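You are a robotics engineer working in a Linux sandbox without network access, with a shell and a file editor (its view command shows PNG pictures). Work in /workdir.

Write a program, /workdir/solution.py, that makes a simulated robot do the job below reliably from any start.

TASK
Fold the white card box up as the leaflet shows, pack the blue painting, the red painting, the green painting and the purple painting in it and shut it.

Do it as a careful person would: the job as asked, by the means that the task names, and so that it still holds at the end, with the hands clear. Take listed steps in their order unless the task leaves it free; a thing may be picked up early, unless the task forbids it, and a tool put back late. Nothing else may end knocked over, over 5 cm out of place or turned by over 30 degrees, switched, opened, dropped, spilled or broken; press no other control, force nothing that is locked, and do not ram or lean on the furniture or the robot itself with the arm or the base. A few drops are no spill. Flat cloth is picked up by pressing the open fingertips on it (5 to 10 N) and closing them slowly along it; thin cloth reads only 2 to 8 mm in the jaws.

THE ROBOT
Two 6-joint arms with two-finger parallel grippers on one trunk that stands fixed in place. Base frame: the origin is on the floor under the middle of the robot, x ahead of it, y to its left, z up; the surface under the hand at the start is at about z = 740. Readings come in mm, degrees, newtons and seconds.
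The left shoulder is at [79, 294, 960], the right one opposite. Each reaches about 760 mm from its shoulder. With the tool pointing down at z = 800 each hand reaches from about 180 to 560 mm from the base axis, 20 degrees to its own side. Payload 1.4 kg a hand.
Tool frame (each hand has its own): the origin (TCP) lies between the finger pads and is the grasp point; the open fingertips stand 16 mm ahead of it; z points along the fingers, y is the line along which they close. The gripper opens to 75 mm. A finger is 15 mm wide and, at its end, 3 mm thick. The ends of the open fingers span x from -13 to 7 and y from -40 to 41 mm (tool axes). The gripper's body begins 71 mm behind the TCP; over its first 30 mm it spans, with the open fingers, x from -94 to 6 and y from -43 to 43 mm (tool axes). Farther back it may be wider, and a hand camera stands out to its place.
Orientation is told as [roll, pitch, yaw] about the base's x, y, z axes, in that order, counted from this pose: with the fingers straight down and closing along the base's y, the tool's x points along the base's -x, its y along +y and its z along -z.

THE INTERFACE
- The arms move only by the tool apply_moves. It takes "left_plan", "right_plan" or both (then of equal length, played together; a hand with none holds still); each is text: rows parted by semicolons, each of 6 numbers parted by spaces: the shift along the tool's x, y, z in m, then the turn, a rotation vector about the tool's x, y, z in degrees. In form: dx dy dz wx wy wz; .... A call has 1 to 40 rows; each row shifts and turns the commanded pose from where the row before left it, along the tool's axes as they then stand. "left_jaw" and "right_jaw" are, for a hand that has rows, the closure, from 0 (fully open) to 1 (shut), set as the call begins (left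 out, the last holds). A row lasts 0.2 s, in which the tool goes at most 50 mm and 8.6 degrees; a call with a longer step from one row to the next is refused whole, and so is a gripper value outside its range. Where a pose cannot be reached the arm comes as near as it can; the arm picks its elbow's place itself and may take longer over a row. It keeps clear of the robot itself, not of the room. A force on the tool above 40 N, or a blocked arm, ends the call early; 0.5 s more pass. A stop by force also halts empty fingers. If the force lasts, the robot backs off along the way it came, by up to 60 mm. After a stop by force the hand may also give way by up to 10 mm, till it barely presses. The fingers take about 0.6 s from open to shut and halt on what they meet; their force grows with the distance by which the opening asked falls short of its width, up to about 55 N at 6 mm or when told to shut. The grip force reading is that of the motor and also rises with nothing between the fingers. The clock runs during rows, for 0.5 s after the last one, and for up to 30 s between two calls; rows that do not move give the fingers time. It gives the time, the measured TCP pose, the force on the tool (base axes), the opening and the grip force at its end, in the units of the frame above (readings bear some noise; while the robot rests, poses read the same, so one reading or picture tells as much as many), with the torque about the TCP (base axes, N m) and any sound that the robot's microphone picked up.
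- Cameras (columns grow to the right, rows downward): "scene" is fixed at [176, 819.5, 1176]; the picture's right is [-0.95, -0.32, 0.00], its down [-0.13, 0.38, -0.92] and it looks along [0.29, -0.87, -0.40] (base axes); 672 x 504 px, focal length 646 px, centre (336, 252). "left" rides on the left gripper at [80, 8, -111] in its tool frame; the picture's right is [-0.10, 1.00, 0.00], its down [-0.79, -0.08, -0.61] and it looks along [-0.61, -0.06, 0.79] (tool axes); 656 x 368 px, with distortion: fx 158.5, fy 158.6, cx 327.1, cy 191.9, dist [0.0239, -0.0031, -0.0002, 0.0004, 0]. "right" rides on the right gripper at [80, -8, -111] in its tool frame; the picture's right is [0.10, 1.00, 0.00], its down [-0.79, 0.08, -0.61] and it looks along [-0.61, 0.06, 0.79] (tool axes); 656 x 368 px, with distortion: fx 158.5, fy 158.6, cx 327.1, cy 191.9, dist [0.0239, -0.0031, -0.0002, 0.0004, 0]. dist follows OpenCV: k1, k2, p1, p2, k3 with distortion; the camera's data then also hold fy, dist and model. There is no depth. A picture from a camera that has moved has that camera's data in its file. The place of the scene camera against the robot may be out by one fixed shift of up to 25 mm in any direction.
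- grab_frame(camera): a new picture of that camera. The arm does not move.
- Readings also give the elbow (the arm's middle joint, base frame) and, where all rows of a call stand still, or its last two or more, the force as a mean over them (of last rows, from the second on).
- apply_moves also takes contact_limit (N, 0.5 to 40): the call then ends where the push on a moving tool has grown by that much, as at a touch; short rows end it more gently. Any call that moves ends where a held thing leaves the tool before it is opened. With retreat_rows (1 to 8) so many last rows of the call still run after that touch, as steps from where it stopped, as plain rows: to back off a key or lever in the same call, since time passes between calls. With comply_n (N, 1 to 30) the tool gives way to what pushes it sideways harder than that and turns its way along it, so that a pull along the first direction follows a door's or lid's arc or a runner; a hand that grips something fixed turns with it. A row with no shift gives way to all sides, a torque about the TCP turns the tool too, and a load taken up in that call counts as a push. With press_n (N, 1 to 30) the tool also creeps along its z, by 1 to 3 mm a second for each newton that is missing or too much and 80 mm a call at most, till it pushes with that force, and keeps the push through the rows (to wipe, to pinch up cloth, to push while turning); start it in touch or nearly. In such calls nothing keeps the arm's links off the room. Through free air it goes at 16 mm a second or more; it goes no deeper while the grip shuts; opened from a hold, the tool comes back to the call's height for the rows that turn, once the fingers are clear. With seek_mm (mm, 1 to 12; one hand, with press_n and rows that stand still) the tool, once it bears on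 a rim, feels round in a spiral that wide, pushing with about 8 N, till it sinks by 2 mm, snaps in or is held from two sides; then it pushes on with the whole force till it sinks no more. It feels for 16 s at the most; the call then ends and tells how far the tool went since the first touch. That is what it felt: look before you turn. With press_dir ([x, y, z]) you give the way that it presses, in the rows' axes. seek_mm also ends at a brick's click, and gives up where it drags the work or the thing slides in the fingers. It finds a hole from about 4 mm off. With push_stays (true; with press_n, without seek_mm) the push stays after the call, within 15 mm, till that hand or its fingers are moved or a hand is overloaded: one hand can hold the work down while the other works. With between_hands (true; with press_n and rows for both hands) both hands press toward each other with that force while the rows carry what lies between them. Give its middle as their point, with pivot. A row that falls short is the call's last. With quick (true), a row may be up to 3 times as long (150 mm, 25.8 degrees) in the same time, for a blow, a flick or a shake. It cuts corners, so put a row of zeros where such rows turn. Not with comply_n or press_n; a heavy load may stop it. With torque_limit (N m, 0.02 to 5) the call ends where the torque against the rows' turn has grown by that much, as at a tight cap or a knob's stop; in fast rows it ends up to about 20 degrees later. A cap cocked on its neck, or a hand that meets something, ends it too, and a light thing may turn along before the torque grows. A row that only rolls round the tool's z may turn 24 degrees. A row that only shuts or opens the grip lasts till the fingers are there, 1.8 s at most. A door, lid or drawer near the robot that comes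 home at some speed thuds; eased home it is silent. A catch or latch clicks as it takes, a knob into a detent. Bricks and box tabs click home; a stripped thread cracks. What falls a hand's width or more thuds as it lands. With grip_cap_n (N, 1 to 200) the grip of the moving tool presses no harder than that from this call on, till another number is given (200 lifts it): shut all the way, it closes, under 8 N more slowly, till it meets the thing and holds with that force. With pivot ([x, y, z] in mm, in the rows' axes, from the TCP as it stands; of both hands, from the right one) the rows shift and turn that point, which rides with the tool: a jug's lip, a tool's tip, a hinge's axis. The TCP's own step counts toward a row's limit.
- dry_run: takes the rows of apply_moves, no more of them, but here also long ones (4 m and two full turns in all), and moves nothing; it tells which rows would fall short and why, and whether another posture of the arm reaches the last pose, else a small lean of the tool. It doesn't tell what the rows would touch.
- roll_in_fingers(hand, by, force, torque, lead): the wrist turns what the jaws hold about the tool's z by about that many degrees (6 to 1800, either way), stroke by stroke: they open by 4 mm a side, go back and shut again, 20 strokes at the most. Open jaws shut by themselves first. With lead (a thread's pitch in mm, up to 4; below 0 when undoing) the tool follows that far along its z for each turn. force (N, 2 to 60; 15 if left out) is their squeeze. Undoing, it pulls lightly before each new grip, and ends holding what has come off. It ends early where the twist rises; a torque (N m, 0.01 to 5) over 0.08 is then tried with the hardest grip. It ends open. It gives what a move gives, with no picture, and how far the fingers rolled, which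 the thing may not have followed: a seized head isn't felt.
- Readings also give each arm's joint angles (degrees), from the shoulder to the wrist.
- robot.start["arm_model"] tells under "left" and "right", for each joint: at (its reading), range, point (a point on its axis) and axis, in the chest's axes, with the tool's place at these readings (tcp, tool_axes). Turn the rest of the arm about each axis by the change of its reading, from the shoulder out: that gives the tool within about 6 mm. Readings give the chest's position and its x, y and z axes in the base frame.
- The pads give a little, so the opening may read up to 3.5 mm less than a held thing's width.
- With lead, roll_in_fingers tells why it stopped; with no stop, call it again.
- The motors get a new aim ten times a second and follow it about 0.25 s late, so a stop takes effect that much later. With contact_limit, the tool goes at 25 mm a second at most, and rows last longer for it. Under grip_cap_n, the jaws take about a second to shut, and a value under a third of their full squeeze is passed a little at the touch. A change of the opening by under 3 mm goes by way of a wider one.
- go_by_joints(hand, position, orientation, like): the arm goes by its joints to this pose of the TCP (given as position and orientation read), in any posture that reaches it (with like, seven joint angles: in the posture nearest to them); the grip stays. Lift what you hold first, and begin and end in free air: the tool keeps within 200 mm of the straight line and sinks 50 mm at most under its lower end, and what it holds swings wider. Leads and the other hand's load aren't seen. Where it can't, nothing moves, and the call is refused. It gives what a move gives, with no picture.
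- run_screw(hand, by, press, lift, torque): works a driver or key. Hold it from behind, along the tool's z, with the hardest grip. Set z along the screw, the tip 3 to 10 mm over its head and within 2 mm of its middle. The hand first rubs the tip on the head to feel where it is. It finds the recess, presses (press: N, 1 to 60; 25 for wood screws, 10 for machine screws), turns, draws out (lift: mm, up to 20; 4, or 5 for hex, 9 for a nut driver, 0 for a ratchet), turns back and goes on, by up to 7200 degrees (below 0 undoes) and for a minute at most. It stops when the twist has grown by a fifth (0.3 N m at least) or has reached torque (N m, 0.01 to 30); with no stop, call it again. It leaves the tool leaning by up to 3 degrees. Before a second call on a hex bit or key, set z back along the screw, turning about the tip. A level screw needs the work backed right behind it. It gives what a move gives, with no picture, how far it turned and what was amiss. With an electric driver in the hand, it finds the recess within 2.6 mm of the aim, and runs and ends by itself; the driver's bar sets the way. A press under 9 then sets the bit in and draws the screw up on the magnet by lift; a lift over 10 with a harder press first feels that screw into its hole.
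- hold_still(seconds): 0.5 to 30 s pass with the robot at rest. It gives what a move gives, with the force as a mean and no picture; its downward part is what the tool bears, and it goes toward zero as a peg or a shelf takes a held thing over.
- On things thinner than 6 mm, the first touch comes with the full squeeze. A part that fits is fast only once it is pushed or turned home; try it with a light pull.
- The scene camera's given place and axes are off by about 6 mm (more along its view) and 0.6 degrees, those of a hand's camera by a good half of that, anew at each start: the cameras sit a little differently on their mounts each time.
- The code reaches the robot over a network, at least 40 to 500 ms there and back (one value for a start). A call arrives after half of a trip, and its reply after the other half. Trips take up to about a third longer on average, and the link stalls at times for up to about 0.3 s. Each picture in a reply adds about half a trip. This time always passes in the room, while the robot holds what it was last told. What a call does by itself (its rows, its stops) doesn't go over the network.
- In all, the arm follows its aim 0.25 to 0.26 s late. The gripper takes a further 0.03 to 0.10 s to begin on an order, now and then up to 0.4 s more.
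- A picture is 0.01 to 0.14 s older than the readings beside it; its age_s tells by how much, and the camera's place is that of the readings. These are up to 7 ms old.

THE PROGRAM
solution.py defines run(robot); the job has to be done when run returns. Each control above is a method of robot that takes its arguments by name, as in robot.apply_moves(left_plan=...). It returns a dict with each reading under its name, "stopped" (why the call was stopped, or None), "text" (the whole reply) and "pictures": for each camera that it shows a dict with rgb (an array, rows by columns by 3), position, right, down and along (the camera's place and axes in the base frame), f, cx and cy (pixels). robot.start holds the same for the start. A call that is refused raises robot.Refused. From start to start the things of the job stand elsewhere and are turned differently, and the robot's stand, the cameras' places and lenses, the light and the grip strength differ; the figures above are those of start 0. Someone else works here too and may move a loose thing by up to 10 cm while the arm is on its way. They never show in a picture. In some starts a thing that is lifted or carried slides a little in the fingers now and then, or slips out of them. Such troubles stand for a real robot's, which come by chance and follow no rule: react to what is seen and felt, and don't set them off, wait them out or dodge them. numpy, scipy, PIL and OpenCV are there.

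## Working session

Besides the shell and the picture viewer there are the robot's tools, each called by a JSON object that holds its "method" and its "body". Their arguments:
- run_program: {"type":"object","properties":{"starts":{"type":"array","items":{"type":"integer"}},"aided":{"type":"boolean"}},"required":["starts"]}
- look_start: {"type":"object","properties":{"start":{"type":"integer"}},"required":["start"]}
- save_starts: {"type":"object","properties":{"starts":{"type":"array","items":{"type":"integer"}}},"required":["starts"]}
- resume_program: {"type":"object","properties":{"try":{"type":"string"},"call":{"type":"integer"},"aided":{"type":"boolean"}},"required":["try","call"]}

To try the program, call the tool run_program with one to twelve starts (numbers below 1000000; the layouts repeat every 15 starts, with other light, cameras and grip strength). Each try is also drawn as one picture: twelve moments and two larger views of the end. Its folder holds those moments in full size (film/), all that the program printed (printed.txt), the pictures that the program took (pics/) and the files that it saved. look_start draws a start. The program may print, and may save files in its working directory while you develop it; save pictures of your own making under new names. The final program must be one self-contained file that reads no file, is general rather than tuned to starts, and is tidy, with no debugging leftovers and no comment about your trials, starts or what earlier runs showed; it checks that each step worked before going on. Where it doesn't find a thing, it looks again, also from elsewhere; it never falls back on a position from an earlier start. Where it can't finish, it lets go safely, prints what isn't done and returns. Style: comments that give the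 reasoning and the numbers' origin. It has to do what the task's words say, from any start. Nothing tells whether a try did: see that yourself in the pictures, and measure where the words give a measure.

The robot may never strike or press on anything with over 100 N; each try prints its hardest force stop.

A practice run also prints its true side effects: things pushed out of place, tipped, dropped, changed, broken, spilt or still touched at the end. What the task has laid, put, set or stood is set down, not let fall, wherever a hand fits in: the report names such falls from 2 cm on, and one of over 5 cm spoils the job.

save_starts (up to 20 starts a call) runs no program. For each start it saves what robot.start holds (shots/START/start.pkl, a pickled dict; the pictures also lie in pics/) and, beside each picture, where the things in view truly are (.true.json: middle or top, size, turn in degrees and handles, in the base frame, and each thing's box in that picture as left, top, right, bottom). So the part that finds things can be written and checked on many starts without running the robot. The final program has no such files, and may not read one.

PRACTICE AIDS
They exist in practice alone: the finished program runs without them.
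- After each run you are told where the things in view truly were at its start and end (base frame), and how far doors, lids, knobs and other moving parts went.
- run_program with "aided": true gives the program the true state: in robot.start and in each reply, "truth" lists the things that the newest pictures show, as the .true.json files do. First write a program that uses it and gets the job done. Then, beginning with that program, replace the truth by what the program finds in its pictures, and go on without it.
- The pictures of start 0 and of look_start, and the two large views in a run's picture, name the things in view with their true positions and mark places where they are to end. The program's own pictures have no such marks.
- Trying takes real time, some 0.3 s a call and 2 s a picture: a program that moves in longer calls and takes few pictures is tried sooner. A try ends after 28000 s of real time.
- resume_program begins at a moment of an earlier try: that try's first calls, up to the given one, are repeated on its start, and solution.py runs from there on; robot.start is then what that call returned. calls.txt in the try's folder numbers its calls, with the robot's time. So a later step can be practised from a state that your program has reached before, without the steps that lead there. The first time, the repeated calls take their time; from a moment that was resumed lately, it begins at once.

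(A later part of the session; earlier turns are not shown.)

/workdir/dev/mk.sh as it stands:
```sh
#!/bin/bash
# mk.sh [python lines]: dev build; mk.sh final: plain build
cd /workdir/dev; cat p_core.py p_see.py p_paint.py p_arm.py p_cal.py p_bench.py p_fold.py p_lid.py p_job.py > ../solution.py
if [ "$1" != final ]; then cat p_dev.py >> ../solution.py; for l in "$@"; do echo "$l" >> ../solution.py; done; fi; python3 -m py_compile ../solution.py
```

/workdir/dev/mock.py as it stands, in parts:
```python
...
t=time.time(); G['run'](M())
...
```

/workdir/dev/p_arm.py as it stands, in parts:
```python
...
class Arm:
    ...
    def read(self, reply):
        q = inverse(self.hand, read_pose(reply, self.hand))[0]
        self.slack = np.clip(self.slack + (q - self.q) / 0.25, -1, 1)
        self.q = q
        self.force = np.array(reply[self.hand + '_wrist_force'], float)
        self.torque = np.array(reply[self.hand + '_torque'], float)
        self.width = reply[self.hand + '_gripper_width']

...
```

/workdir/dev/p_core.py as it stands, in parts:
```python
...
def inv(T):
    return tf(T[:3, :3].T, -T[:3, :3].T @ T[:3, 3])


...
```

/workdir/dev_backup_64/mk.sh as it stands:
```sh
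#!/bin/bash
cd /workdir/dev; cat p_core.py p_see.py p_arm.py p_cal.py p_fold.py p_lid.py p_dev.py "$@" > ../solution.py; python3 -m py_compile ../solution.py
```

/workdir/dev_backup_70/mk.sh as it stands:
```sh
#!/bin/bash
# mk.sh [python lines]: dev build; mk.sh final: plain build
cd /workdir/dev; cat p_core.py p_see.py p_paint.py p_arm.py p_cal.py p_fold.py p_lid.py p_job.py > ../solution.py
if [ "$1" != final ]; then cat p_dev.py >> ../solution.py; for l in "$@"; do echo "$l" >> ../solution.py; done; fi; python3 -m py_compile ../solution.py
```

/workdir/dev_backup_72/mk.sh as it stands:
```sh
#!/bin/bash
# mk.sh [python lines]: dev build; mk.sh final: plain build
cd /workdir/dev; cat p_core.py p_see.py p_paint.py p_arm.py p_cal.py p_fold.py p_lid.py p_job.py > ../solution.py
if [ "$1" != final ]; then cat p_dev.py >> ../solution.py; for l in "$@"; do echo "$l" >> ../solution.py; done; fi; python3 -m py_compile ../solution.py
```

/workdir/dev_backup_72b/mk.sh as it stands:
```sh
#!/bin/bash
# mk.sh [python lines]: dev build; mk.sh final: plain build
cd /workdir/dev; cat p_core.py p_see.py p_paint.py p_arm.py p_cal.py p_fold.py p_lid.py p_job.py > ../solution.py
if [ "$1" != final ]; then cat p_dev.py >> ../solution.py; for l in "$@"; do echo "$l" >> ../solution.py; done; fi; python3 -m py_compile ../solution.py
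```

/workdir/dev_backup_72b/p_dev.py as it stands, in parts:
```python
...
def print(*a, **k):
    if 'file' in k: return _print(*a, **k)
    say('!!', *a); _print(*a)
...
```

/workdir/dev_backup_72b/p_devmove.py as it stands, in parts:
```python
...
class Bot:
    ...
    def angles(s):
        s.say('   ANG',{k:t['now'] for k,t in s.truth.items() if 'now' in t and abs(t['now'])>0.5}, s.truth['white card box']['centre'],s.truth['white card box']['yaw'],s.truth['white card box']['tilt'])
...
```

```bash
cd /workdir/dev; cat lib.py t_paint.py t_look.py
```

```text
import sys,pickle,glob,json,time,os; sys.path.insert(0,'/workdir/dev')
for _p in ['p_core.py','p_see.py','p_arm.py','p_cal.py']+['p_paint.py']*os.path.exists('/workdir/dev/p_paint.py'): exec(compile(open('/workdir/dev/'+_p).read(),_p,'exec'))
np.set_printoptions(precision=1,suppress=True,linewidth=200)
ALL=np.ones(len(NAMES),bool)
def overlay(view,B,angles,pose=None,sc=2):
    im=cv2.resize(np.clip(view.rgb,0,255).astype(np.uint8),None,fx=sc,fy=sc,interpolation=cv2.INTER_CUBIC)
    k,P,uv,n,kind=visible_edges(view,view.pose if pose is None else pose,placed(B,angles),ALL)
    if len(k):
        e=edge_steps(view,uv,n,kind,1)[1].max(1)
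        for u,v,c in zip(uv,e,kind): cv2.circle(im,(int((u[0]+.5)*sc),int((u[1]+.5)*sc)),2,[(0,200,0),(0,255,255),(0,80,255)][c] if v>0.07 else (255,0,0),-1)
    return im[...,::-1].copy()
def sheet(ims,cols,sc=1):
    ims=[cv2.resize(i,None,fx=sc,fy=sc,interpolation=cv2.INTER_AREA) for i in ims]
    H=max(i.shape[0] for i in ims);W=max(i.shape[1] for i in ims)
    S=np.zeros((H*((len(ims)+cols-1)//cols),W*cols,3),np.uint8)
    for k,im in enumerate(ims): S[k//cols*H:k//cols*H+im.shape[0],k%cols*W:k%cols*W+im.shape[1]]=im
    cv2.imwrite('/tmp/a.png',S)
_T={}
def tints(start):
    if start not in _T: _T[start]={c:View(p).tint for c,p in pickle.load(open('/workdir/shots/%d/start.pkl'%start,'rb'))['pictures'].items()}
    return _T[start]
def snap(f):
    d=pickle.load(open(f,'rb'))
    if 'png' in d['pic']: d['pic']['rgb']=cv2.imdecode(d['pic']['png'],1)
    d['view']=View(d['pic'],d['tint'] if 'tint' in d else tints(int(f.split('start')[1].split('/')[0]))[d['cam']],d['pose'],[(d['tips'][h],d['widths'][h]) for h in HANDS] if d['cam']!='scene' else None); d['n']=int(f.split('snap_')[1][:-4]); return d
def groups(run):
    out=[];last=-9
    for f in sorted(glob.glob('/workdir/runs/%03d_*/snap_*.pkl'%run),key=lambda f:int(f.split('snap_')[1][:-4])):
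        n=int(f.split('snap_')[1][:-4])
        if n!=last+1: out.append([])
        out[-1].append(f); last=n
    return out
from lib import *
import re
rows=[]
def test(tag,view,truth):
    for c in HUES:
        q,P=find_painting(view,c)
        if P is None or q<0.15: continue
        t=truth.get(c+' painting')
        if t is None: rows.append((tag,c,q,P[:2,3],None,0)); continue
        rows.append((tag,c,q,P[:2,3],np.linalg.norm(P[:2,3]-t['centre'][:2]),np.linalg.norm(P[:3,3]-view.pose[:3,3])))
for D in sorted(glob.glob('/workdir/runs/066_*')):
    for f in sorted(glob.glob(D+'/snap_*.pkl'))[14:200:5][:22]:
        d=snap(f); test(D[-7:]+':%d'%d['n'],d['view'],d['truth'])
for s in range(15):
    st=pickle.load(open('/workdir/shots/%d/start.pkl'%s,'rb')); T={t['name']:t for f in glob.glob('/workdir/shots/%d/pics/*.true.json'%s) for t in json.load(open(f))['things']}
    for h in HANDS: test('shot%d%s'%(s,h[0]),View(st['pictures'][h]),T)
good=[r for r in rows if r[4] is not None and r[4]<60]
print(len(good),'good; q pct',np.round(np.percentile([r[2] for r in good],[5,25,50,75,95])*100))
for r in rows:
    if r[4] is None or r[4]>=60: print('BAD %s %s q%.2f'%r[:3],r[3],r[4] and round(r[4]))
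for lo,hi in ((.15,.3),(.3,.4),(.4,.5),(.5,.6),(.6,2)):
    e=[r[4] for r in good if lo<=r[2]<hi and not r[0].startswith('shot')]; print(lo,hi,len(e),np.percentile(e,[50,90,100]) if e else '')
from lib import *
import re
# replays looks with the true angles as the expectation; prints share and pose error by stage
run=int(sys.argv[1]); every=int(sys.argv[2]); rows=[]
for D in sorted(glob.glob('/workdir/runs/%03d_*'%run)):
    log=open(D+'/log.txt').read(); errs=[]
    cs=[int(c) for c in re.findall(r'#(\d+) LOOK',log)]
    for i,c in enumerate(cs):
        try: ds=[snap(D+'/snap_%03d.pkl'%k) for k in (c-1,c)] if (i%every==0 or i>len(cs)-25) else None
        except Exception: continue
        if not ds: continue
        d=ds[1]; a={**dict.fromkeys(CREASES,0.0),**d['ang']}; b=d['truth']['white card box']
        stage=0 if a['front']<85 or a['inner']<90 else 1 if a['back']<20 else 2 if a['lid']<80 else 3
        if stage<1 or (stage<2 and i%every): stage or errs or errs.append((0,1,1,1,*(d["B"][:2,3]-b["centre"][:2]),wrap(yaw_of(d["B"])-b["yaw"]),0)); continue
        if np.linalg.norm(d['B'][:2,3]-b['centre'][:2])>25: continue
        hid=('front','top','inner','sideR','sideL','earR','earL') if stage else ()
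        f=track([x['view'] for x in ds],d['B'],a,(),hid)
        e=np.r_[f.B[:2,3]-b['centre'][:2],wrap(yaw_of(f.B)-b['yaw'])]
        ae=[abs(f.angles[n]-a[n]) for n in CREASES if f.shows(n,a[n])]
        errs.append((stage,f.share,f.found,f.doubt,*e,max(ae,default=0)))
    errs=np.array(errs); errs[:,4:7]-=np.median(errs[errs[:,0]==0][:,4:7],0); rows+=list(errs)
rows=np.array(rows)
for s in range(4):
    r=rows[rows[:,0]==s]; e=np.linalg.norm(r[:,4:6],axis=1)
    print(s,len(r),'share',np.round(np.percentile(r[:,1],[0,10,50])*100),'found',np.percentile(r[:,2],[0,10,50]),'pos',np.percentile(e,[50,90,100]),'yaw',np.percentile(np.abs(r[:,6]),[50,90,100]),'ang',np.percentile(r[:,7],[50,90,100]))
```

```bash
cd /workdir/dev; cat > /tmp/cmp.py <<'EOF'
import sys,pickle,glob,re,time,numpy as np,cv2
def load(d):
    G={}
    for p in ['p_core.py','p_see.py','p_paint.py','p_arm.py','p_cal.py']: exec(compile(open(d+'/'+p).read(),p,'exec'),G)
    return G
O,N=load('/workdir/dev_backup_72b'),load('/workdir/dev')
def snap(G,f):
    d=pickle.load(open(f,'rb')); d['pic']['rgb']=cv2.imdecode(d['pic']['png'],1)
    d['view']=G['View'](d['pic'],d['tint'],d['pose'],[(d['tips'][h],d['widths'][h]) for h in G['HANDS']]); return d
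k=int(sys.argv[1]); worst=0;n=0
for D in sorted(glob.glob('/workdir/runs/072_*'))[k::4]:
    log=open(D+'/log.txt').read()
    for c in [int(c) for c in re.findall(r'#(\d+) LOOK',log)][k::3]:
        r=[]
        for G in (O,N):
            ds=[snap(G,D+'/snap_%03d.pkl'%j) for j in (c-1,c)]; d=ds[1]
            f=G['track']([x['view'] for x in ds],d['B'],d['est'],d['unsure'],d['hidden']); r.append(f)
        e=np.abs(r[0].B-r[1].B).max(); a=max(abs(r[0].angles[x]-r[1].angles[x]) for x in r[0].angles); n+=1
        if e>0.05 or a>0.5: print(D[-7:],c,'%.2f %.1f'%(e,a),d['unsure'],{x:(round(r[0].angles[x]),round(r[1].angles[x]),round(d['ang'].get(x,-99))) for x in r[0].angles if abs(r[0].angles[x]-r[1].angles[x])>0.5})
    for f in sorted(glob.glob(D+'/snap_*.pkl'))[:22:2]:
        o,w=snap(O,f),snap(N,f)
        for col in O['HUES']:
            a,b=O['find_painting'](o['view'],col),N['find_painting'](w['view'],col)
            if abs(a[0]-b[0])>0.01 or (a[1] is not None and np.abs(a[1]-b[1]).max()>0.1): print('paint',f[-20:],col,a[0],b[0])
    for f in sorted(glob.glob(D+'/snap_*.pkl'))[:6:2]:
        o,w=snap(O,f),snap(N,f); a,b=O['find_blank'](o['view']),N['find_blank'](w['view'])
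        if a[1]!=b[1] or np.abs(a[0]-b[0]).max()>0.05: print('blank',f[-20:],a[1],b[1],np.abs(a[0]-b[0]).max())
        m=np.linalg.inv(o['tips'][o['cam']])@o['pose']; a,b=O['fingertips'](o['view'],m),N['fingertips'](w['view'],m)
        if (a is None)!=(b is None) or (a is not None and np.abs(a-b).max()>0.01): print('tips',a,b)
print(n,'looks')
EOF
python3 /tmp/cmp.py 0 2>&1 | tail -30 & python3 /tmp/cmp.py 1 2>&1 | tail -30; wait
```

```text
65 looks
68 looks
```

```bash
cd /workdir/dev; (for s in 0 2 4 6 8 10 12 14; do python3 mock.py $s raise_sides 2>&1 | tail -3; grep -c '== .*shift_p' /tmp/mock$s/log.txt; done) > /tmp/m0.txt & (for s in 1 3 5 7 9 11 13; do python3 mock.py $s raise_sides 2>&1 | tail -3;  grep -c '== .*shift_p' /tmp/mock$s/log.txt; done) > /tmp/m1.txt; wait; cat /tmp/m0.txt /tmp/m1.txt | paste - - ; python3 - <<'EOF'
import json,glob,numpy as np
for st in range(15):
    T={t['name']:t for f in glob.glob('/workdir/shots/%d/pics/*.true.json'%st) for t in json.load(open(f))['things']}
    print(st,[(n[0],*np.round(T[n]['centre'][:2]).astype(int).tolist()) for n in T if 'painting' in n and 'centre' in T[n]], [(n,np.round(t.get('centre',t.get('top',[0,0]))[:2]).astype(int).tolist()) for n,t in T.items() if 'painting' not in n and 'white card' not in n and abs(t.get('centre',t.get('top',[0,0]))[1])<520 and t.get('centre',t.get('top',[0,0]))[0]<690])
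EOF
```

```text
start 0 sim 252 cpu 7 fold:sideL h11 t50 tr86 j36 r57	4
start 2 sim 239 cpu 6 	4
start 4 sim 254 cpu 7 fold:sideL h11 t50 tr86 j36 r57	4
start 6 sim 251 cpu 7 fold:sideL h11 t50 tr86 j36 r57	4
start 8 sim 237 cpu 6 fold:sideL h11 t50 tr86 j36 r57	3
start 10 sim 235 cpu 7 	4
start 12 sim 244 cpu 7 	4
start 14 sim 238 cpu 7 	4
start 1 sim 251 cpu 7 fold:sideL h11 t50 tr86 j36 r57	4
start 3 sim 243 cpu 6 fold:sideL h11 t50 tr86 j36 r57	3
start 5 sim 254 cpu 6 fold:sideL h12 t51 tr117 j38 r44	4
start 7 sim 244 cpu 6 	4
start 9 sim 254 cpu 7 fold:sideL h11 t50 tr86 j36 r57	4
start 11 sim 225 cpu 6 fold:sideL h10 t50 tr116 j29 r50	3
start 13 sim 245 cpu 7 	4
0 [('b', 256, 295), ('r', 271, -252), ('g', 384, 279), ('p', 421, -230)] []
1 [('b', 317, 265), ('r', 397, -142), ('g', 434, 270), ('p', 292, -118)] []
2 [('b', 284, 289), ('r', 556, -216), ('g', 424, 185), ('p', 401, -311)] []
3 [('b', 394, 340), ('r', 424, -153), ('g', 486, 383), ('p', 565, -125)] []
4 [('b', 628, 266), ('r', 329, -209), ('g', 352, 265), ('p', 478, -201)] []
5 [('b', 330, 240), ('r', 273, -139), ('g', 559, 318), ('p', 463, -183)] []
6 [('b', 434, 198), ('r', 338, -288), ('g', 305, 204), ('p', 558, -308)] []
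7 [('b', 491, 309), ('r', 422, -237), ('g', 634, 142), ('p', 321, -185)] []
8 [('b', 616, 289), ('r', 475, -248), ('g', 414, 404), ('p', 424, -136)] []
9 [('b', 395, 325), ('r', 350, -296), ('g', 451, 218), ('p', 579, -347)] []
10 [('b', 331, 164), ('r', 345, -243), ('g', 403, 275), ('p', 489, -228)] []
11 [('b', 480, 423), ('r', 381, -156), ('g', 660, 245), ('p', 558, -181)] []
12 [('b', 384, 156), ('r', 397, -256), ('g', 569, 176), ('p', 515, -259)] []
13 [('b', 413, 195), ('r', 397, -276), ('g', 638, 208), ('p', 588, -276)] []
14 [('b', 395, 281), ('r', 284, -218), ('g', 282, 236), ('p', 444, -189)] []
```

```bash
cd /workdir/dev; ./mk.sh "DEV['pinch_front']=(31,)" "DEV['most']=6"; rm -rf ../dev_backup_73; mkdir ../dev_backup_73; cp p_*.py mk.sh ../dev_backup_73
```

```text
(no output)
```

{"method": "run_program", "body": {"starts": [30,31,32,33,35,36,37,38,39,41,43,44], "aided": true}}

```text
start 30: the program ran to its end; ended at 1470 s after 704 calls; force stops 1, the hardest at 40 N; side effects: none; picture: runs/073_start30/film.png
truly, at the start (base frame, mm): white card box middle [398.0, 3.0, 741.0], turned -119.0 degrees; blue painting middle [256.0, 295.0, 748.0], turned 66.0 degrees; white card box inside top [400.0, 2.0, 743.0], turned -119.0 degrees; red painting middle [271.0, -252.0, 748.0], turned 109.0 degrees; green painting middle [384.0, 279.0, 748.0], turned -129.0 degrees; purple painting middle [421.0, -230.0, 748.0], turned -145.0 degrees; white card box right side middle [343.0, -96.0, 741.0], turned to 0.0 degrees (shut 90.0, open 0.0); white card box right back ear middle [421.0, -140.0, 741.0], turned to 0.0 degrees (shut 90.0, open 0.0); white card box right lid wing middle [504.0, -175.0, 741.0], turned to 0.0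 degrees (shut 90.0, open 0.0); white card box right front ear middle [262.0, -50.0, 741.0], turned to -0.0 degrees (shut 90.0, open 0.0); white card box back wall middle [477.0, -42.0, 741.0], turned to -0.0 degrees (shut 90.0, open 0.0); white card box left front ear middle [373.0, 147.0, 741.0], turned to -0.0 degrees (shut 90.0, open 0.0); white card box inner wall middle [276.0, 72.0, 741.0], turned to 0.0 degrees (shut 90.0, open 0.0); white card box wall top middle [298.0, 60.0, 741.0], turned to -0.0 degrees (shut 90.0, open 0.0); white card box front wall middle [319.0, 47.0, 741.0], turned to -0.0 degrees (shut 90.0, open 0.0); white card box lid middle [552.0, -84.0, 741.0], turned to -0.0 degrees (shut 90.0, open 0.0)
truly, at the end (base frame, mm): white card box middle [414.0, -47.0, 741.0], turned -2.0 degrees; white card box inside top [414.0, -45.0, 743.0], turned -2.0 degrees; yellow divider middle [323.0, -575.0, 785.0], turned -90.0 degrees; red divider middle [365.0, -575.0, 785.0], turned -90.0 degrees; blue divider middle [405.0, -575.0, 785.0], turned -90.0 degrees; gold roller middle [326.0, 579.0, 761.0], turned 37.0 degrees; red divider middle [447.0, -575.0, 785.0], turned -90.0 degrees; divider rack middle [406.0, -575.0, 751.0], turned -90.0 degrees; silver roller middle [391.0, 590.0, 761.0], turned 8.0 degrees; roller rest middle [396.0, 590.0, 746.0], turned -90.0 degrees; yellow divider middle [489.0, -575.0, 785.0], turned -90.0 degrees; hand wheel middle [464.0, 590.0, 769.0], turned 180.0 degrees; white card box left front ear middle [347.0, -111.0, 763.0], turned to 89.5 degrees (shut 90.0, open 0.0); white card box wall top middle [412.0, -113.0, 785.0], turned to 80.9 degrees (shut 90.0, open 0.0); white card box front wall middle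 [412.0, -116.0, 763.0], turned to 89.4 degrees (shut 90.0, open 0.0); white card box inner wall middle [412.0, -109.0, 764.0], turned to 98.0 degrees (shut 90.0, open 0.0)
truly, parts that move: white card box right side turns from 90 (shut) to 0 (open) degrees: 0 at the start, -0.1 to 151.3 on the way, 88.4 at the end; white card box right back ear turns from 90 (shut) to 0 (open) degrees: 0 at the start, -44.5 to 165.5 on the way, 89.6 at the end; white card box right lid wing turns from 90 (shut) to 0 (open) degrees: 0 at the start, -0.1 to 172 on the way, 98.1 at the end; white card box right front ear turns from 90 (shut) to 0 (open) degrees: -0 at the start, -44.6 to 162.6 on the way, 89.5 at the end; white card box back wall turns from 90 (shut) to 0 (open) degrees: -0 at the start, -3.8 to 90.6 on the way, 87.4 at the end; white card box left front ear turns from 90 (shut) to 0 (open) degrees: -0 at the start, -27 to 163 on the way, 89.5 at the end; white card box inner wall turns from 90 (shut) to 0 (open) degrees: 0 at the start, -0.5 to 107.9 on the way, 98 at the end; white card box wall top turns from 90 (shut) to 0 (open) degrees: -0 at the start, -1 to 98.5 on the way, 80.9 at the end
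Trying again, as stopped in row 3 (left hand): the force on the tool passed its limit at 40 N (the readings are from after the stop); the commanded pose is now the measured one.
The box is folded, packed and shut.

start 31: the program ran to its end; ended at 1342 s after 718 calls; force stops 0; side effects: none; picture: runs/073_start31/film.png
truly, at the start (base frame, mm): white card box middle [468.0, 44.0, 741.0], turned -95.0 degrees; blue painting middle [317.0, 265.0, 748.0], turned 61.0 degrees; white card box inside top [469.0, 44.0, 743.0], turned -95.0 degrees; red painting middle [397.0, -142.0, 748.0], turned -30.0 degrees; green painting middle [434.0, 270.0, 748.0], turned 126.0 degrees; purple painting middle [292.0, -118.0, 748.0], turned 140.0 degrees; white card box right front ear middle [365.0, -60.0, 741.0], turned to -0.0 degrees (shut 90.0, open 0.0); white card box left front ear middle [386.0, 165.0, 741.0], turned to -0.0 degrees (shut 90.0, open 0.0); white card box inner wall middle [328.0, 57.0, 741.0], turned to 0.0 degrees (shut 90.0, open 0.0); white card box wall top middle [352.0, 55.0, 741.0], turned to -0.0 degrees (shut 90.0, open 0.0); white card box front wall middle [377.0, 53.0, 741.0], turned to -0.0 degrees (shut 90.0, open 0.0); white card box left side middle [478.0, 157.0, 741.0], turned to 0.0 degrees (shut 90.0, open 0.0); white card box right side middle [457.0, -69.0, 741.0], turned to 0.0 degrees (shut 90.0, open 0.0); white card box left back ear middle [568.0, 148.0, 741.0], turned to 0.0 degrees (shut 90.0, open 0.0); white card box right back ear middle [547.0, -77.0, 741.0], turned to 0.0 degrees (shut 90.0, open 0.0); white card box back wall middle [558.0, 36.0, 741.0], turned to -0.0 degrees (shut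 90.0, open 0.0)
truly, at the end (base frame, mm): white card box middle [405.0, -53.0, 741.0], turned -1.0 degrees; white card box inside top [405.0, -52.0, 743.0], turned -1.0 degrees; yellow divider middle [373.0, -525.0, 785.0], turned -90.0 degrees; red divider middle [415.0, -525.0, 785.0], turned -90.0 degrees; blue divider middle [455.0, -525.0, 785.0], turned -90.0 degrees; divider rack middle [456.0, -525.0, 751.0], turned -90.0 degrees; red divider middle [497.0, -525.0, 785.0], turned -90.0 degrees; white card box left front ear middle [339.0, -118.0, 763.0], turned to 89.5 degrees (shut 90.0, open 0.0); yellow divider middle [539.0, -525.0, 785.0], turned -90.0 degrees; gold roller middle [376.0, 629.0, 761.0], turned 37.0 degrees; white card box wall top middle [403.0, -119.0, 785.0], turned to 81.4 degrees (shut 90.0, open 0.0); white card box front wall middle [403.0, -123.0, 763.0], turned to 89.4 degrees (shut 90.0, open 0.0); white card box inner wall middle [403.0, -115.0, 764.0], turned to 97.6 degrees (shut 90.0, open 0.0); silver roller middle [441.0, 640.0, 761.0], turned 8.0 degrees; roller rest middle [446.0, 640.0, 746.0], turned -90.0 degrees; white card box left side middle [313.0, -51.0, 763.0], turned to 89.5 degrees (shut 90.0, open 0.0)
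truly, parts that move: white card box right front ear turns from 90 (shut) to 0 (open) degrees: -0 at the start, -33.8 to 163.2 on the way, 89.5 at the end; white card box left front ear turns from 90 (shut) to 0 (open) degrees: -0 at the start, -38.9 to 162.9 on the way, 89.5 at the end; white card box inner wall turns from 90 (shut) to 0 (open) degrees: 0 at the start, -0.4 to 109.8 on the way, 97.6 at the end; white card box wall top turns from 90 (shut) to 0 (open) degrees: -0 at the start, -0.9 to 98.4 on the way, 81.4 at the end; white card box front wall turns from 90 (shut) to 0 (open) degrees: -0 at the start, -2.8 to 91 on the way, 89.4 at the end; white card box left side turns from 90 (shut) to 0 (open) degrees: 0 at the start, 0 to 149.7 on the way, 89.5 at the end; white card box right side turns from 90 (shut) to 0 (open) degrees: 0 at the start, 0 to 148.6 on the way, 88.5 at the end; white card box left back ear turns from 90 (shut) to 0 (open) degrees: 0 at the start, -38.9 to 166.8 on the way, 89.4 at the end
Trying again, as INJECTED.
The box is folded, packed and shut.

start 32: the program ran to its end; ended at 1281 s after 707 calls; force stops 1, the hardest at 40 N; side effects: none; picture: runs/073_start32/film.png
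truly, at the start (base frame, mm): white card box middle [390.0, -61.0, 741.0], turned -87.0 degrees; blue painting middle [284.0, 289.0, 748.0], turned -51.0 degrees; white card box inside top [391.0, -61.0, 743.0], turned -87.0 degrees; red painting middle [556.0, -216.0, 748.0], turned -18.0 degrees; green painting middle [424.0, 185.0, 748.0], turned -72.0 degrees; purple painting middle [401.0, -311.0, 748.0], turned -20.0 degrees; white card box right front ear middle [303.0, -179.0, 741.0], turned to -0.0 degrees (shut 90.0, open 0.0); white card box right side middle [396.0, -174.0, 741.0], turned to 0.0 degrees (shut 90.0, open 0.0); white card box front wall middle [299.0, -66.0, 741.0], turned to -0.0 degrees (shut 90.0, open 0.0); white card box wall top middle [274.0, -68.0, 741.0], turned to -0.0 degrees (shut 90.0, open 0.0); white card box right back ear middle [486.0, -169.0, 741.0], turned to 0.0 degrees (shut 90.0, open 0.0); white card box left front ear middle [291.0, 46.0, 741.0], turned to -0.0 degrees (shut 90.0, open 0.0); white card box inner wall middle [250.0, -69.0, 741.0], turned to 0.0 degrees (shut 90.0, open 0.0); white card box left side middle [383.0, 52.0, 741.0], turned to 0.0 degrees (shut 90.0, open 0.0); white card box back wall middle [480.0, -56.0, 741.0], turned to -0.0 degrees (shut 90.0, open 0.0); white card box right lid wing middle [574.0, -154.0, 741.0], turned to 0.0 degrees (shut 90.0, open 0.0)
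truly, at the end (base frame, mm): white card box middle [414.0, -47.0, 741.0], turned -2.0 degrees; white card box inside top [414.0, -46.0, 743.0], turned -2.0 degrees; gold roller middle [326.0, 529.0, 761.0], turned 37.0 degrees; silver roller middle [391.0, 540.0, 761.0], turned 8.0 degrees; roller rest middle [396.0, 540.0, 746.0], turned -90.0 degrees; hand wheel middle [464.0, 540.0, 769.0], turned 180.0 degrees; yellow divider middle [323.0, -625.0, 785.0], turned -90.0 degrees; red divider middle [365.0, -625.0, 785.0], turned -90.0 degrees; blue divider middle [405.0, -625.0, 785.0], turned -90.0 degrees; red divider middle [447.0, -625.0, 785.0], turned -90.0 degrees; divider rack middle [406.0, -625.0, 751.0], turned -90.0 degrees; white card box left front ear middle [347.0, -111.0, 763.0], turned to 89.5 degrees (shut 90.0, open 0.0); white card box wall top middle [412.0, -113.0, 785.0], turned to 89.0 degrees (shut 90.0, open 0.0); white card box front wall middle [412.0, -117.0, 763.0], turned to 89.3 degrees (shut 90.0, open 0.0); white card box inner wall middle [412.0, -110.0, 764.0], turned to 90.2 degrees (shut 90.0, open 0.0); yellow divider middle [489.0, -625.0, 785.0], turned -90.0 degrees
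truly, parts that move: white card box right front ear turns from 90 (shut) to 0 (open) degrees: -0 at the start, -32.3 to 162.9 on the way, 89.5 at the end; white card box right side turns from 90 (shut) to 0 (open) degrees: 0 at the start, -0.1 to 147.9 on the way, 89 at the end; white card box front wall turns from 90 (shut) to 0 (open) degrees: -0 at the start, -2.2 to 90.8 on the way, 89.3 at the end; white card box wall top turns from 90 (shut) to 0 (open) degrees: -0 at the start, -0.5 to 99 on the way, 89 at the end; white card box right back ear turns from 90 (shut) to 0 (open) degrees: 0 at the start, -32.2 to 164.7 on the way, 90.4 at the end; white card box left front ear turns from 90 (shut) to 0 (open) degrees: -0 at the start, -45.8 to 163.3 on the way, 89.5 at the end; white card box inner wall turns from 90 (shut) to 0 (open) degrees: 0 at the start, -0.2 to 110.1 on the way, 90.2 at the end; white card box left side turns from 90 (shut) to 0 (open) degrees: 0 at the start, 0 to 151.5 on the way, 89.1 at the end
Trying again, as stopped in row 4 (right hand): the force on the tool passed its limit at 40 N (the readings are from after the stop); the commanded pose is now the measured one.
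The box is folded, packed and shut.

start 33: the program ran to its end; ended at 1391 s after 692 calls; force stops 0; side effects: none; picture: runs/073_start33/film.png
truly, at the start (base frame, mm): white card box middle [447.0, 105.0, 741.0], turned -101.0 degrees; blue painting middle [394.0, 340.0, 748.0], turned -95.0 degrees; white card box inside top [449.0, 105.0, 743.0], turned -101.0 degrees; red painting middle [424.0, -153.0, 748.0], turned 87.0 degrees; green painting middle [486.0, 383.0, 748.0], turned 168.0 degrees; purple painting middle [565.0, -125.0, 748.0], turned -82.0 degrees; white card box right front ear middle [334.0, 12.0, 741.0], turned to -0.0 degrees (shut 90.0, open 0.0); white card box right side middle [426.0, -6.0, 741.0], turned to 0.0 degrees (shut 90.0, open 0.0); white card box inner wall middle [309.0, 131.0, 741.0], turned to 0.0 degrees (shut 90.0, open 0.0); white card box wall top middle [333.0, 127.0, 741.0], turned to -0.0 degrees (shut 90.0, open 0.0); white card box front wall middle [358.0, 122.0, 741.0], turned to -0.0 degrees (shut 90.0, open 0.0); white card box right back ear middle [514.0, -23.0, 741.0], turned to 0.0 degrees (shut 90.0, open 0.0); gold roller middle [376.0, 679.0, 761.0], turned 37.0 degrees; white card box left front ear middle [377.0, 233.0, 741.0], turned to -0.0 degrees (shut 90.0, open 0.0); white card box back wall middle [536.0, 88.0, 741.0], turned to -0.0 degrees (shut 90.0, open 0.0); white card box left side middle [468.0, 216.0, 741.0], turned to 0.0 degrees (shut 90.0, open 0.0)
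truly, at the end (base frame, mm): white card box middle [397.0, -44.0, 741.0], turned 0.0 degrees; white card box inside top [397.0, -43.0, 743.0], turned 0.0 degrees; yellow divider middle [373.0, -475.0, 785.0], turned -90.0 degrees; red divider middle [415.0, -475.0, 785.0], turned -90.0 degrees; blue divider middle [455.0, -475.0, 785.0], turned -90.0 degrees; divider rack middle [456.0, -475.0, 751.0], turned -90.0 degrees; red divider middle [497.0, -475.0, 785.0], turned -90.0 degrees; yellow divider middle [539.0, -475.0, 785.0], turned -90.0 degrees; white card box left front ear middle [332.0, -110.0, 763.0], turned to 89.5 degrees (shut 90.0, open 0.0); white card box wall top middle [397.0, -110.0, 785.0], turned to 82.4 degrees (shut 90.0, open 0.0); white card box front wall middle [397.0, -114.0, 763.0], turned to 89.4 degrees (shut 90.0, open 0.0); white card box inner wall middle [397.0, -107.0, 764.0], turned to 96.6 degrees (shut 90.0, open 0.0); gold roller middle [376.0, 679.0, 761.0], turned 37.0 degrees; white card box left side middle [306.0, -44.0, 763.0], turned to 89.6 degrees (shut 90.0, open 0.0); white card box left lid wing middle [313.0, -39.0, 765.0], turned to 98.4 degrees (shut 90.0, open 0.0); silver roller middle [441.0, 690.0, 761.0], turned 8.0 degrees
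truly, parts that move: white card box right front ear turns from 90 (shut) to 0 (open) degrees: -0 at the start, -67.3 to 162.5 on the way, 89.5 at the end; white card box right side turns from 90 (shut) to 0 (open) degrees: 0 at the start, 0 to 158.3 on the way, 88.6 at the end; white card box inner wall turns from 90 (shut) to 0 (open) degrees: 0 at the start, -0.6 to 108.6 on the way, 96.6 at the end; white card box wall top turns from 90 (shut) to 0 (open) degrees: -0 at the start, -1.1 to 98.7 on the way, 82.4 at the end; white card box front wall turns from 90 (shut) to 0 (open) degrees: -0 at the start, -2.1 to 90.9 on the way, 89.4 at the end; white card box right back ear turns from 90 (shut) to 0 (open) degrees: 0 at the start, -67.2 to 165.9 on the way, 89.4 at the end; white card box left front ear turns from 90 (shut) to 0 (open) degrees: -0 at the start, -53.5 to 163.1 on the way, 89.5 at the end; white card box back wall turns from 90 (shut) to 0 (open) degrees: -0 at the start, -2.1 to 90.6 on the way, 88.1 at the end
Trying again, as the purple painting is not in the fingers.
The box is folded, packed and shut.

start 35: the program ran to its end; ended at 1381 s after 738 calls; force stops 0; side effects: none; picture: runs/073_start35/film.png
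truly, at the start (base frame, mm): white card box middle [501.0, 82.0, 741.0], turned 108.0 degrees; blue painting middle [330.0, 240.0, 748.0], turned 169.0 degrees; white card box inside top [500.0, 82.0, 743.0], turned 108.0 degrees; red painting middle [273.0, -139.0, 748.0], turned 142.0 degrees; green painting middle [559.0, 318.0, 748.0], turned 19.0 degrees; purple painting middle [463.0, -183.0, 748.0], turned -85.0 degrees; white card box lid flap middle [256.0, 4.0, 741.0], turned to 0.0 degrees (shut 90.0, open 0.0); white card box right lid wing middle [299.0, 126.0, 741.0], turned to 0.0 degrees (shut 90.0, open 0.0); white card box left lid wing middle [362.0, -70.0, 741.0], turned to 0.0 degrees (shut 90.0, open 0.0); white card box lid middle [333.0, 29.0, 741.0], turned to 0.0 degrees (shut 90.0, open 0.0); white card box right back ear middle [381.0, 163.0, 741.0], turned to 0.0 degrees (shut 90.0, open 0.0); white card box left back ear middle [449.0, -53.0, 741.0], turned to 0.0 degrees (shut 90.0, open 0.0); white card box back wall middle [415.0, 55.0, 741.0], turned to -0.0 degrees (shut 90.0, open 0.0); white card box right side middle [467.0, 190.0, 741.0], turned to 0.0 degrees (shut 90.0, open 0.0); white card box left side middle [535.0, -26.0, 741.0], turned to 0.0 degrees (shut 90.0, open 0.0); white card box right front ear middle [556.0, 218.0, 741.0], turned to -0.0 degrees (shut 90.0, open 0.0)
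truly, at the end (base frame, mm): white card box middle [411.0, -37.0, 741.0], turned -1.0 degrees; white card box inside top [411.0, -35.0, 743.0], turned -1.0 degrees; yellow divider middle [323.0, -525.0, 785.0], turned -90.0 degrees; red divider middle [365.0, -525.0, 785.0], turned -90.0 degrees; blue divider middle [405.0, -525.0, 785.0], turned -90.0 degrees; red divider middle [447.0, -525.0, 785.0], turned -90.0 degrees; divider rack middle [406.0, -525.0, 751.0], turned -90.0 degrees; yellow divider middle [489.0, -525.0, 785.0], turned -90.0 degrees; gold roller middle [326.0, 629.0, 761.0], turned 37.0 degrees; silver roller middle [391.0, 640.0, 761.0], turned 8.0 degrees; white card box left front ear middle [345.0, -102.0, 763.0], turned to 89.5 degrees (shut 90.0, open 0.0); white card box wall top middle [409.0, -103.0, 784.0], turned to 91.3 degrees (shut 90.0, open 0.0); roller rest middle [396.0, 640.0, 746.0], turned -90.0 degrees; white card box front wall middle [409.0, -107.0, 763.0], turned to 89.3 degrees (shut 90.0, open 0.0); white card box inner wall middle [409.0, -100.0, 763.0], turned to 88.3 degrees (shut 90.0, open 0.0); hand wheel middle [464.0, 640.0, 769.0], turned 180.0 degrees
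truly, parts that move: white card box lid flap turns from 90 (shut) to 0 (open) degrees: 0 at the start, 0 to 108.9 on the way, 83.5 at the end; white card box right lid wing turns from 90 (shut) to 0 (open) degrees: 0 at the start, -0.2 to 172 on the way, 96.8 at the end; white card box left lid wing turns from 90 (shut) to 0 (open) degrees: 0 at the start, -0.1 to 172 on the way, 96.5 at the end; white card box lid turns from 90 (shut) to 0 (open) degrees: 0 at the start, -0.6 to 95.5 on the way, 95.5 at the end; white card box right back ear turns from 90 (shut) to 0 (open) degrees: 0 at the start, -44.1 to 165.2 on the way, 89.8 at the end; white card box left back ear turns from 90 (shut) to 0 (open) degrees: 0 at the start, -42.4 to 164.8 on the way, 89.6 at the end; white card box back wall turns from 90 (shut) to 0 (open) degrees: -0 at the start, -2.1 to 90.6 on the way, 87.3 at the end; white card box right side turns from 90 (shut) to 0 (open) degrees: 0 at the start, 0 to 151 on the way, 89.2 at the end
The box is folded, packed and shut.

start 36: the program ran to its end; ended at 1334 s after 656 calls; force stops 0; side effects: none; picture: runs/073_start36/film.png
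truly, at the start (base frame, mm): white card box middle [467.0, -80.0, 741.0], turned -57.0 degrees; blue painting middle [434.0, 198.0, 748.0], turned 174.0 degrees; white card box inside top [468.0, -79.0, 743.0], turned -57.0 degrees; red painting middle [338.0, -288.0, 748.0], turned 157.0 degrees; green painting middle [305.0, 204.0, 748.0], turned -74.0 degrees; purple painting middle [558.0, -308.0, 748.0], turned 132.0 degrees; white card box right front ear middle [449.0, -225.0, 741.0], turned to -0.0 degrees (shut 90.0, open 0.0); white card box inner wall middle [349.0, -155.0, 741.0], turned to 0.0 degrees (shut 90.0, open 0.0); white card box wall top middle [369.0, -142.0, 741.0], turned to -0.0 degrees (shut 90.0, open 0.0); white card box front wall middle [390.0, -129.0, 741.0], turned to -0.0 degrees (shut 90.0, open 0.0); white card box left front ear middle [327.0, -35.0, 741.0], turned to -0.0 degrees (shut 90.0, open 0.0); white card box right side middle [528.0, -175.0, 741.0], turned to 0.0 degrees (shut 90.0, open 0.0); white card box left side middle [406.0, 15.0, 741.0], turned to 0.0 degrees (shut 90.0, open 0.0); white card box left back ear middle [482.0, 64.0, 741.0], turned to 0.0 degrees (shut 90.0, open 0.0); white card box right back ear middle [603.0, -126.0, 741.0], turned to 0.0 degrees (shut 90.0, open 0.0); white card box back wall middle [543.0, -31.0, 741.0], turned to -0.0 degrees (shut 90.0, open 0.0)
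truly, at the end (base frame, mm): white card box middle [404.0, -41.0, 741.0], turned -1.0 degrees; gold roller middle [376.0, 479.0, 761.0], turned 37.0 degrees; silver roller middle [441.0, 490.0, 761.0], turned 8.0 degrees; roller rest middle [446.0, 490.0, 746.0], turned -90.0 degrees; hand wheel middle [514.0, 490.0, 769.0], turned 180.0 degrees; white card box left front ear middle [339.0, -106.0, 763.0], turned to 89.5 degrees (shut 90.0, open 0.0); white card box wall top middle [403.0, -107.0, 785.0], turned to 81.4 degrees (shut 90.0, open 0.0); white card box front wall middle [403.0, -110.0, 763.0], turned to 89.4 degrees (shut 90.0, open 0.0); white card box inner wall middle [403.0, -103.0, 764.0], turned to 97.6 degrees (shut 90.0, open 0.0); yellow divider middle [373.0, -675.0, 785.0], turned -90.0 degrees; red divider middle [415.0, -675.0, 785.0], turned -90.0 degrees; blue divider middle [455.0, -675.0, 785.0], turned -90.0 degrees; white card box left side middle [312.0, -40.0, 763.0], turned to 89.6 degrees (shut 90.0, open 0.0); white card box left lid wing middle [319.0, -35.0, 765.0], turned to 97.9 degrees (shut 90.0, open 0.0); white card box lid middle [404.0, -34.0, 781.0], turned to 94.8 degrees (shut 90.0, open 0.0); divider rack middle [456.0, -675.0, 751.0], turned -90.0 degrees
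truly, parts that move: white card box right front ear turns from 90 (shut) to 0 (open) degrees: -0 at the start, -40.6 to 162.9 on the way, 89.5 at the end; white card box inner wall turns from 90 (shut) to 0 (open) degrees: 0 at the start, -0.2 to 109.3 on the way, 97.6 at the end; white card box wall top turns from 90 (shut) to 0 (open) degrees: -0 at the start, -0.7 to 98.9 on the way, 81.4 at the end; white card box front wall turns from 90 (shut) to 0 (open) degrees: -0 at the start, -1.3 to 90.8 on the way, 89.4 at the end; white card box left front ear turns from 90 (shut) to 0 (open) degrees: -0 at the start, -43.2 to 163.1 on the way, 89.5 at the end; white card box right side turns from 90 (shut) to 0 (open) degrees: 0 at the start, 0 to 150.1 on the way, 88.5 at the end; white card box left side turns from 90 (shut) to 0 (open) degrees: 0 at the start, 0 to 151 on the way, 89.6 at the end; white card box left back ear turns from 90 (shut) to 0 (open) degrees: 0 at the start, -43.2 to 165.9 on the way, 89.6 at the end
The box is folded, packed and shut.

start 37: the program ran to its end; ended at 1330 s after 635 calls; force stops 0; side effects: none; picture: runs/073_start37/film.png
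truly, at the start (base frame, mm): white card box middle [393.0, 11.0, 741.0], turned -110.0 degrees; blue painting middle [491.0, 309.0, 748.0], turned -37.0 degrees; white card box inside top [395.0, 11.0, 743.0], turned -110.0 degrees; red painting middle [422.0, -237.0, 748.0], turned 59.0 degrees; green painting middle [634.0, 142.0, 748.0], turned -37.0 degrees; purple painting middle [321.0, -185.0, 748.0], turned 87.0 degrees; white card box right side middle [355.0, -95.0, 741.0], turned to 0.0 degrees (shut 90.0, open 0.0); white card box right front ear middle [268.0, -63.0, 741.0], turned to -0.0 degrees (shut 90.0, open 0.0); white card box left front ear middle [345.0, 149.0, 741.0], turned to -0.0 degrees (shut 90.0, open 0.0); white card box wall top middle [285.0, 51.0, 741.0], turned to -0.0 degrees (shut 90.0, open 0.0); white card box inner wall middle [262.0, 60.0, 741.0], turned to -0.0 degrees (shut 90.0, open 0.0); white card box front wall middle [308.0, 43.0, 741.0], turned to -0.0 degrees (shut 90.0, open 0.0); white card box right back ear middle [439.0, -126.0, 741.0], turned to 0.0 degrees (shut 90.0, open 0.0); white card box left side middle [432.0, 118.0, 741.0], turned to 0.0 degrees (shut 90.0, open 0.0); white card box back wall middle [479.0, -20.0, 741.0], turned to -0.0 degrees (shut 90.0, open 0.0); white card box right lid wing middle [526.0, -147.0, 741.0], turned to 0.0 degrees (shut 90.0, open 0.0)
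truly, at the end (base frame, mm): white card box middle [412.0, -44.0, 741.0], turned -1.0 degrees; white card box inside top [412.0, -42.0, 743.0], turned -1.0 degrees; yellow divider middle [373.0, -575.0, 785.0], turned -90.0 degrees; red divider middle [415.0, -575.0, 785.0], turned -90.0 degrees; gold roller middle [376.0, 579.0, 761.0], turned 37.0 degrees; blue divider middle [455.0, -575.0, 785.0], turned -90.0 degrees; silver roller middle [441.0, 590.0, 761.0], turned 8.0 degrees; divider rack middle [456.0, -575.0, 751.0], turned -90.0 degrees; red divider middle [497.0, -575.0, 785.0], turned -90.0 degrees; roller rest middle [446.0, 590.0, 746.0], turned -90.0 degrees; white card box left front ear middle [346.0, -108.0, 763.0], turned to 89.5 degrees (shut 90.0, open 0.0); white card box wall top middle [411.0, -110.0, 785.0], turned to 80.6 degrees (shut 90.0, open 0.0); white card box front wall middle [411.0, -113.0, 763.0], turned to 89.4 degrees (shut 90.0, open 0.0); white card box inner wall middle [411.0, -106.0, 764.0], turned to 98.4 degrees (shut 90.0, open 0.0); yellow divider middle [539.0, -575.0, 785.0], turned -90.0 degrees; hand wheel middle [514.0, 590.0, 769.0], turned 180.0 degrees
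truly, parts that move: white card box right side turns from 90 (shut) to 0 (open) degrees: 0 at the start, -0.1 to 146.6 on the way, 88.4 at the end; white card box right front ear turns from 90 (shut) to 0 (open) degrees: -0 at the start, -27.9 to 162.6 on the way, 89.5 at the end; white card box left front ear turns from 90 (shut) to 0 (open) degrees: -0 at the start, -27.9 to 162.6 on the way, 89.5 at the end; white card box wall top turns from 90 (shut) to 0 (open) degrees: -0 at the start, -0.5 to 97.3 on the way, 80.6 at the end; white card box inner wall turns from 90 (shut) to 0 (open) degrees: -0 at the start, -0.3 to 109.9 on the way, 98.4 at the end; white card box front wall turns from 90 (shut) to 0 (open) degrees: -0 at the start, -2.7 to 91 on the way, 89.4 at the end; white card box right back ear turns from 90 (shut) to 0 (open) degrees: 0 at the start, -27.9 to 165.9 on the way, 89.4 at the end; white card box left side turns from 90 (shut) to 0 (open) degrees: 0 at the start, -0.1 to 146.6 on the way, 88.5 at the end
The box is folded, packed and shut.

start 38: the program ran to its end; ended at 1407 s after 657 calls; force stops 0; side effects: none; picture: runs/073_start38/film.png
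truly, at the start (base frame, mm): white card box middle [465.0, 70.0, 741.0], turned -79.0 degrees; blue painting middle [616.0, 289.0, 748.0], turned 116.0 degrees; white card box inside top [467.0, 70.0, 743.0], turned -79.0 degrees; red painting middle [475.0, -248.0, 748.0], turned 107.0 degrees; green painting middle [414.0, 404.0, 748.0], turned 158.0 degrees; purple painting middle [424.0, -136.0, 748.0], turned -13.0 degrees; white card box right front ear middle [396.0, -59.0, 741.0], turned to -0.0 degrees (shut 90.0, open 0.0); white card box left front ear middle [352.0, 162.0, 741.0], turned to -0.0 degrees (shut 90.0, open 0.0); white card box inner wall middle [328.0, 42.0, 741.0], turned to 0.0 degrees (shut 90.0, open 0.0); white card box wall top middle [352.0, 47.0, 741.0], turned to -0.0 degrees (shut 90.0, open 0.0); white card box front wall middle [376.0, 52.0, 741.0], turned to -0.0 degrees (shut 90.0, open 0.0); white card box right side middle [487.0, -41.0, 741.0], turned to 0.0 degrees (shut 90.0, open 0.0); white card box left side middle [443.0, 181.0, 741.0], turned to 0.0 degrees (shut 90.0, open 0.0); white card box right back ear middle [575.0, -24.0, 741.0], turned to 0.0 degrees (shut 90.0, open 0.0); white card box left back ear middle [532.0, 198.0, 741.0], turned to 0.0 degrees (shut 90.0, open 0.0); white card box back wall middle [554.0, 87.0, 741.0], turned to -0.0 degrees (shut 90.0, open 0.0)
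truly, at the end (base frame, mm): white card box inside top [412.0, -43.0, 743.0], turned -2.0 degrees; yellow divider middle [373.0, -525.0, 785.0], turned -90.0 degrees; red divider middle [415.0, -525.0, 785.0], turned -90.0 degrees; blue divider middle [455.0, -525.0, 785.0], turned -90.0 degrees; divider rack middle [456.0, -525.0, 751.0], turned -90.0 degrees; red divider middle [497.0, -525.0, 785.0], turned -90.0 degrees; gold roller middle [376.0, 629.0, 761.0], turned 37.0 degrees; yellow divider middle [539.0, -525.0, 785.0], turned -90.0 degrees; white card box left front ear middle [345.0, -108.0, 763.0], turned to 89.5 degrees (shut 90.0, open 0.0); white card box wall top middle [410.0, -110.0, 785.0], turned to 89.2 degrees (shut 90.0, open 0.0); white card box front wall middle [410.0, -114.0, 763.0], turned to 89.3 degrees (shut 90.0, open 0.0); white card box inner wall middle [410.0, -107.0, 763.0], turned to 89.8 degrees (shut 90.0, open 0.0); silver roller middle [441.0, 640.0, 761.0], turned 8.0 degrees; roller rest middle [446.0, 640.0, 746.0], turned -90.0 degrees; hand wheel middle [514.0, 640.0, 769.0], turned 180.0 degrees; white card box left side middle [321.0, -41.0, 763.0], turned to 89.7 degrees (shut 90.0, open 0.0)
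truly, parts that move: white card box right front ear turns from 90 (shut) to 0 (open) degrees: -0 at the start, -33.6 to 163.9 on the way, 89.5 at the end; white card box left front ear turns from 90 (shut) to 0 (open) degrees: -0 at the start, -36 to 162.2 on the way, 89.5 at the end; white card box inner wall turns from 90 (shut) to 0 (open) degrees: 0 at the start, 0 to 109.4 on the way, 89.8 at the end; white card box wall top turns from 90 (shut) to 0 (open) degrees: -0 at the start, -0.4 to 98.4 on the way, 89.2 at the end; white card box front wall turns from 90 (shut) to 0 (open) degrees: -0 at the start, -1.9 to 90.7 on the way, 89.3 at the end; white card box right side turns from 90 (shut) to 0 (open) degrees: 0 at the start, -0.1 to 148.4 on the way, 89 at the end; white card box left side turns from 90 (shut) to 0 (open) degrees: 0 at the start, -0.1 to 149 on the way, 89.7 at the end; white card box right back ear turns from 90 (shut) to 0 (open) degrees: 0 at the start, -33.6 to 165.8 on the way, 90.3 at the end
The box is folded, packed and shut.

start 39: the program ran to its end; ended at 1391 s after 776 calls; force stops 0; side effects: none; picture: runs/073_start39/film.png
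truly, at the start (base frame, mm): white card box middle [470.0, -21.0, 741.0], turned -124.0 degrees; blue painting middle [395.0, 325.0, 748.0], turned -26.0 degrees; white card box inside top [471.0, -22.0, 743.0], turned -124.0 degrees; red painting middle [350.0, -296.0, 748.0], turned -84.0 degrees; green painting middle [451.0, 218.0, 748.0], turned 0.0 degrees; purple painting middle [579.0, -347.0, 748.0], turned -142.0 degrees; white card box right front ear middle [330.0, -62.0, 741.0], turned to -0.0 degrees (shut 90.0, open 0.0); white card box right side middle [406.0, -114.0, 741.0], turned to 0.0 degrees (shut 90.0, open 0.0); white card box inner wall middle [354.0, 58.0, 741.0], turned to 0.0 degrees (shut 90.0, open 0.0); white card box wall top middle [374.0, 44.0, 741.0], turned to -0.0 degrees (shut 90.0, open 0.0); white card box front wall middle [395.0, 30.0, 741.0], turned to -0.0 degrees (shut 90.0, open 0.0); white card box right back ear middle [481.0, -165.0, 741.0], turned to 0.0 degrees (shut 90.0, open 0.0); white card box left front ear middle [457.0, 125.0, 741.0], turned to -0.0 degrees (shut 90.0, open 0.0); white card box back wall middle [545.0, -72.0, 741.0], turned to -0.0 degrees (shut 90.0, open 0.0); white card box left side middle [534.0, 73.0, 741.0], turned to 0.0 degrees (shut 90.0, open 0.0); white card box right lid wing middle [559.0, -207.0, 741.0], turned to 0.0 degrees (shut 90.0, open 0.0)
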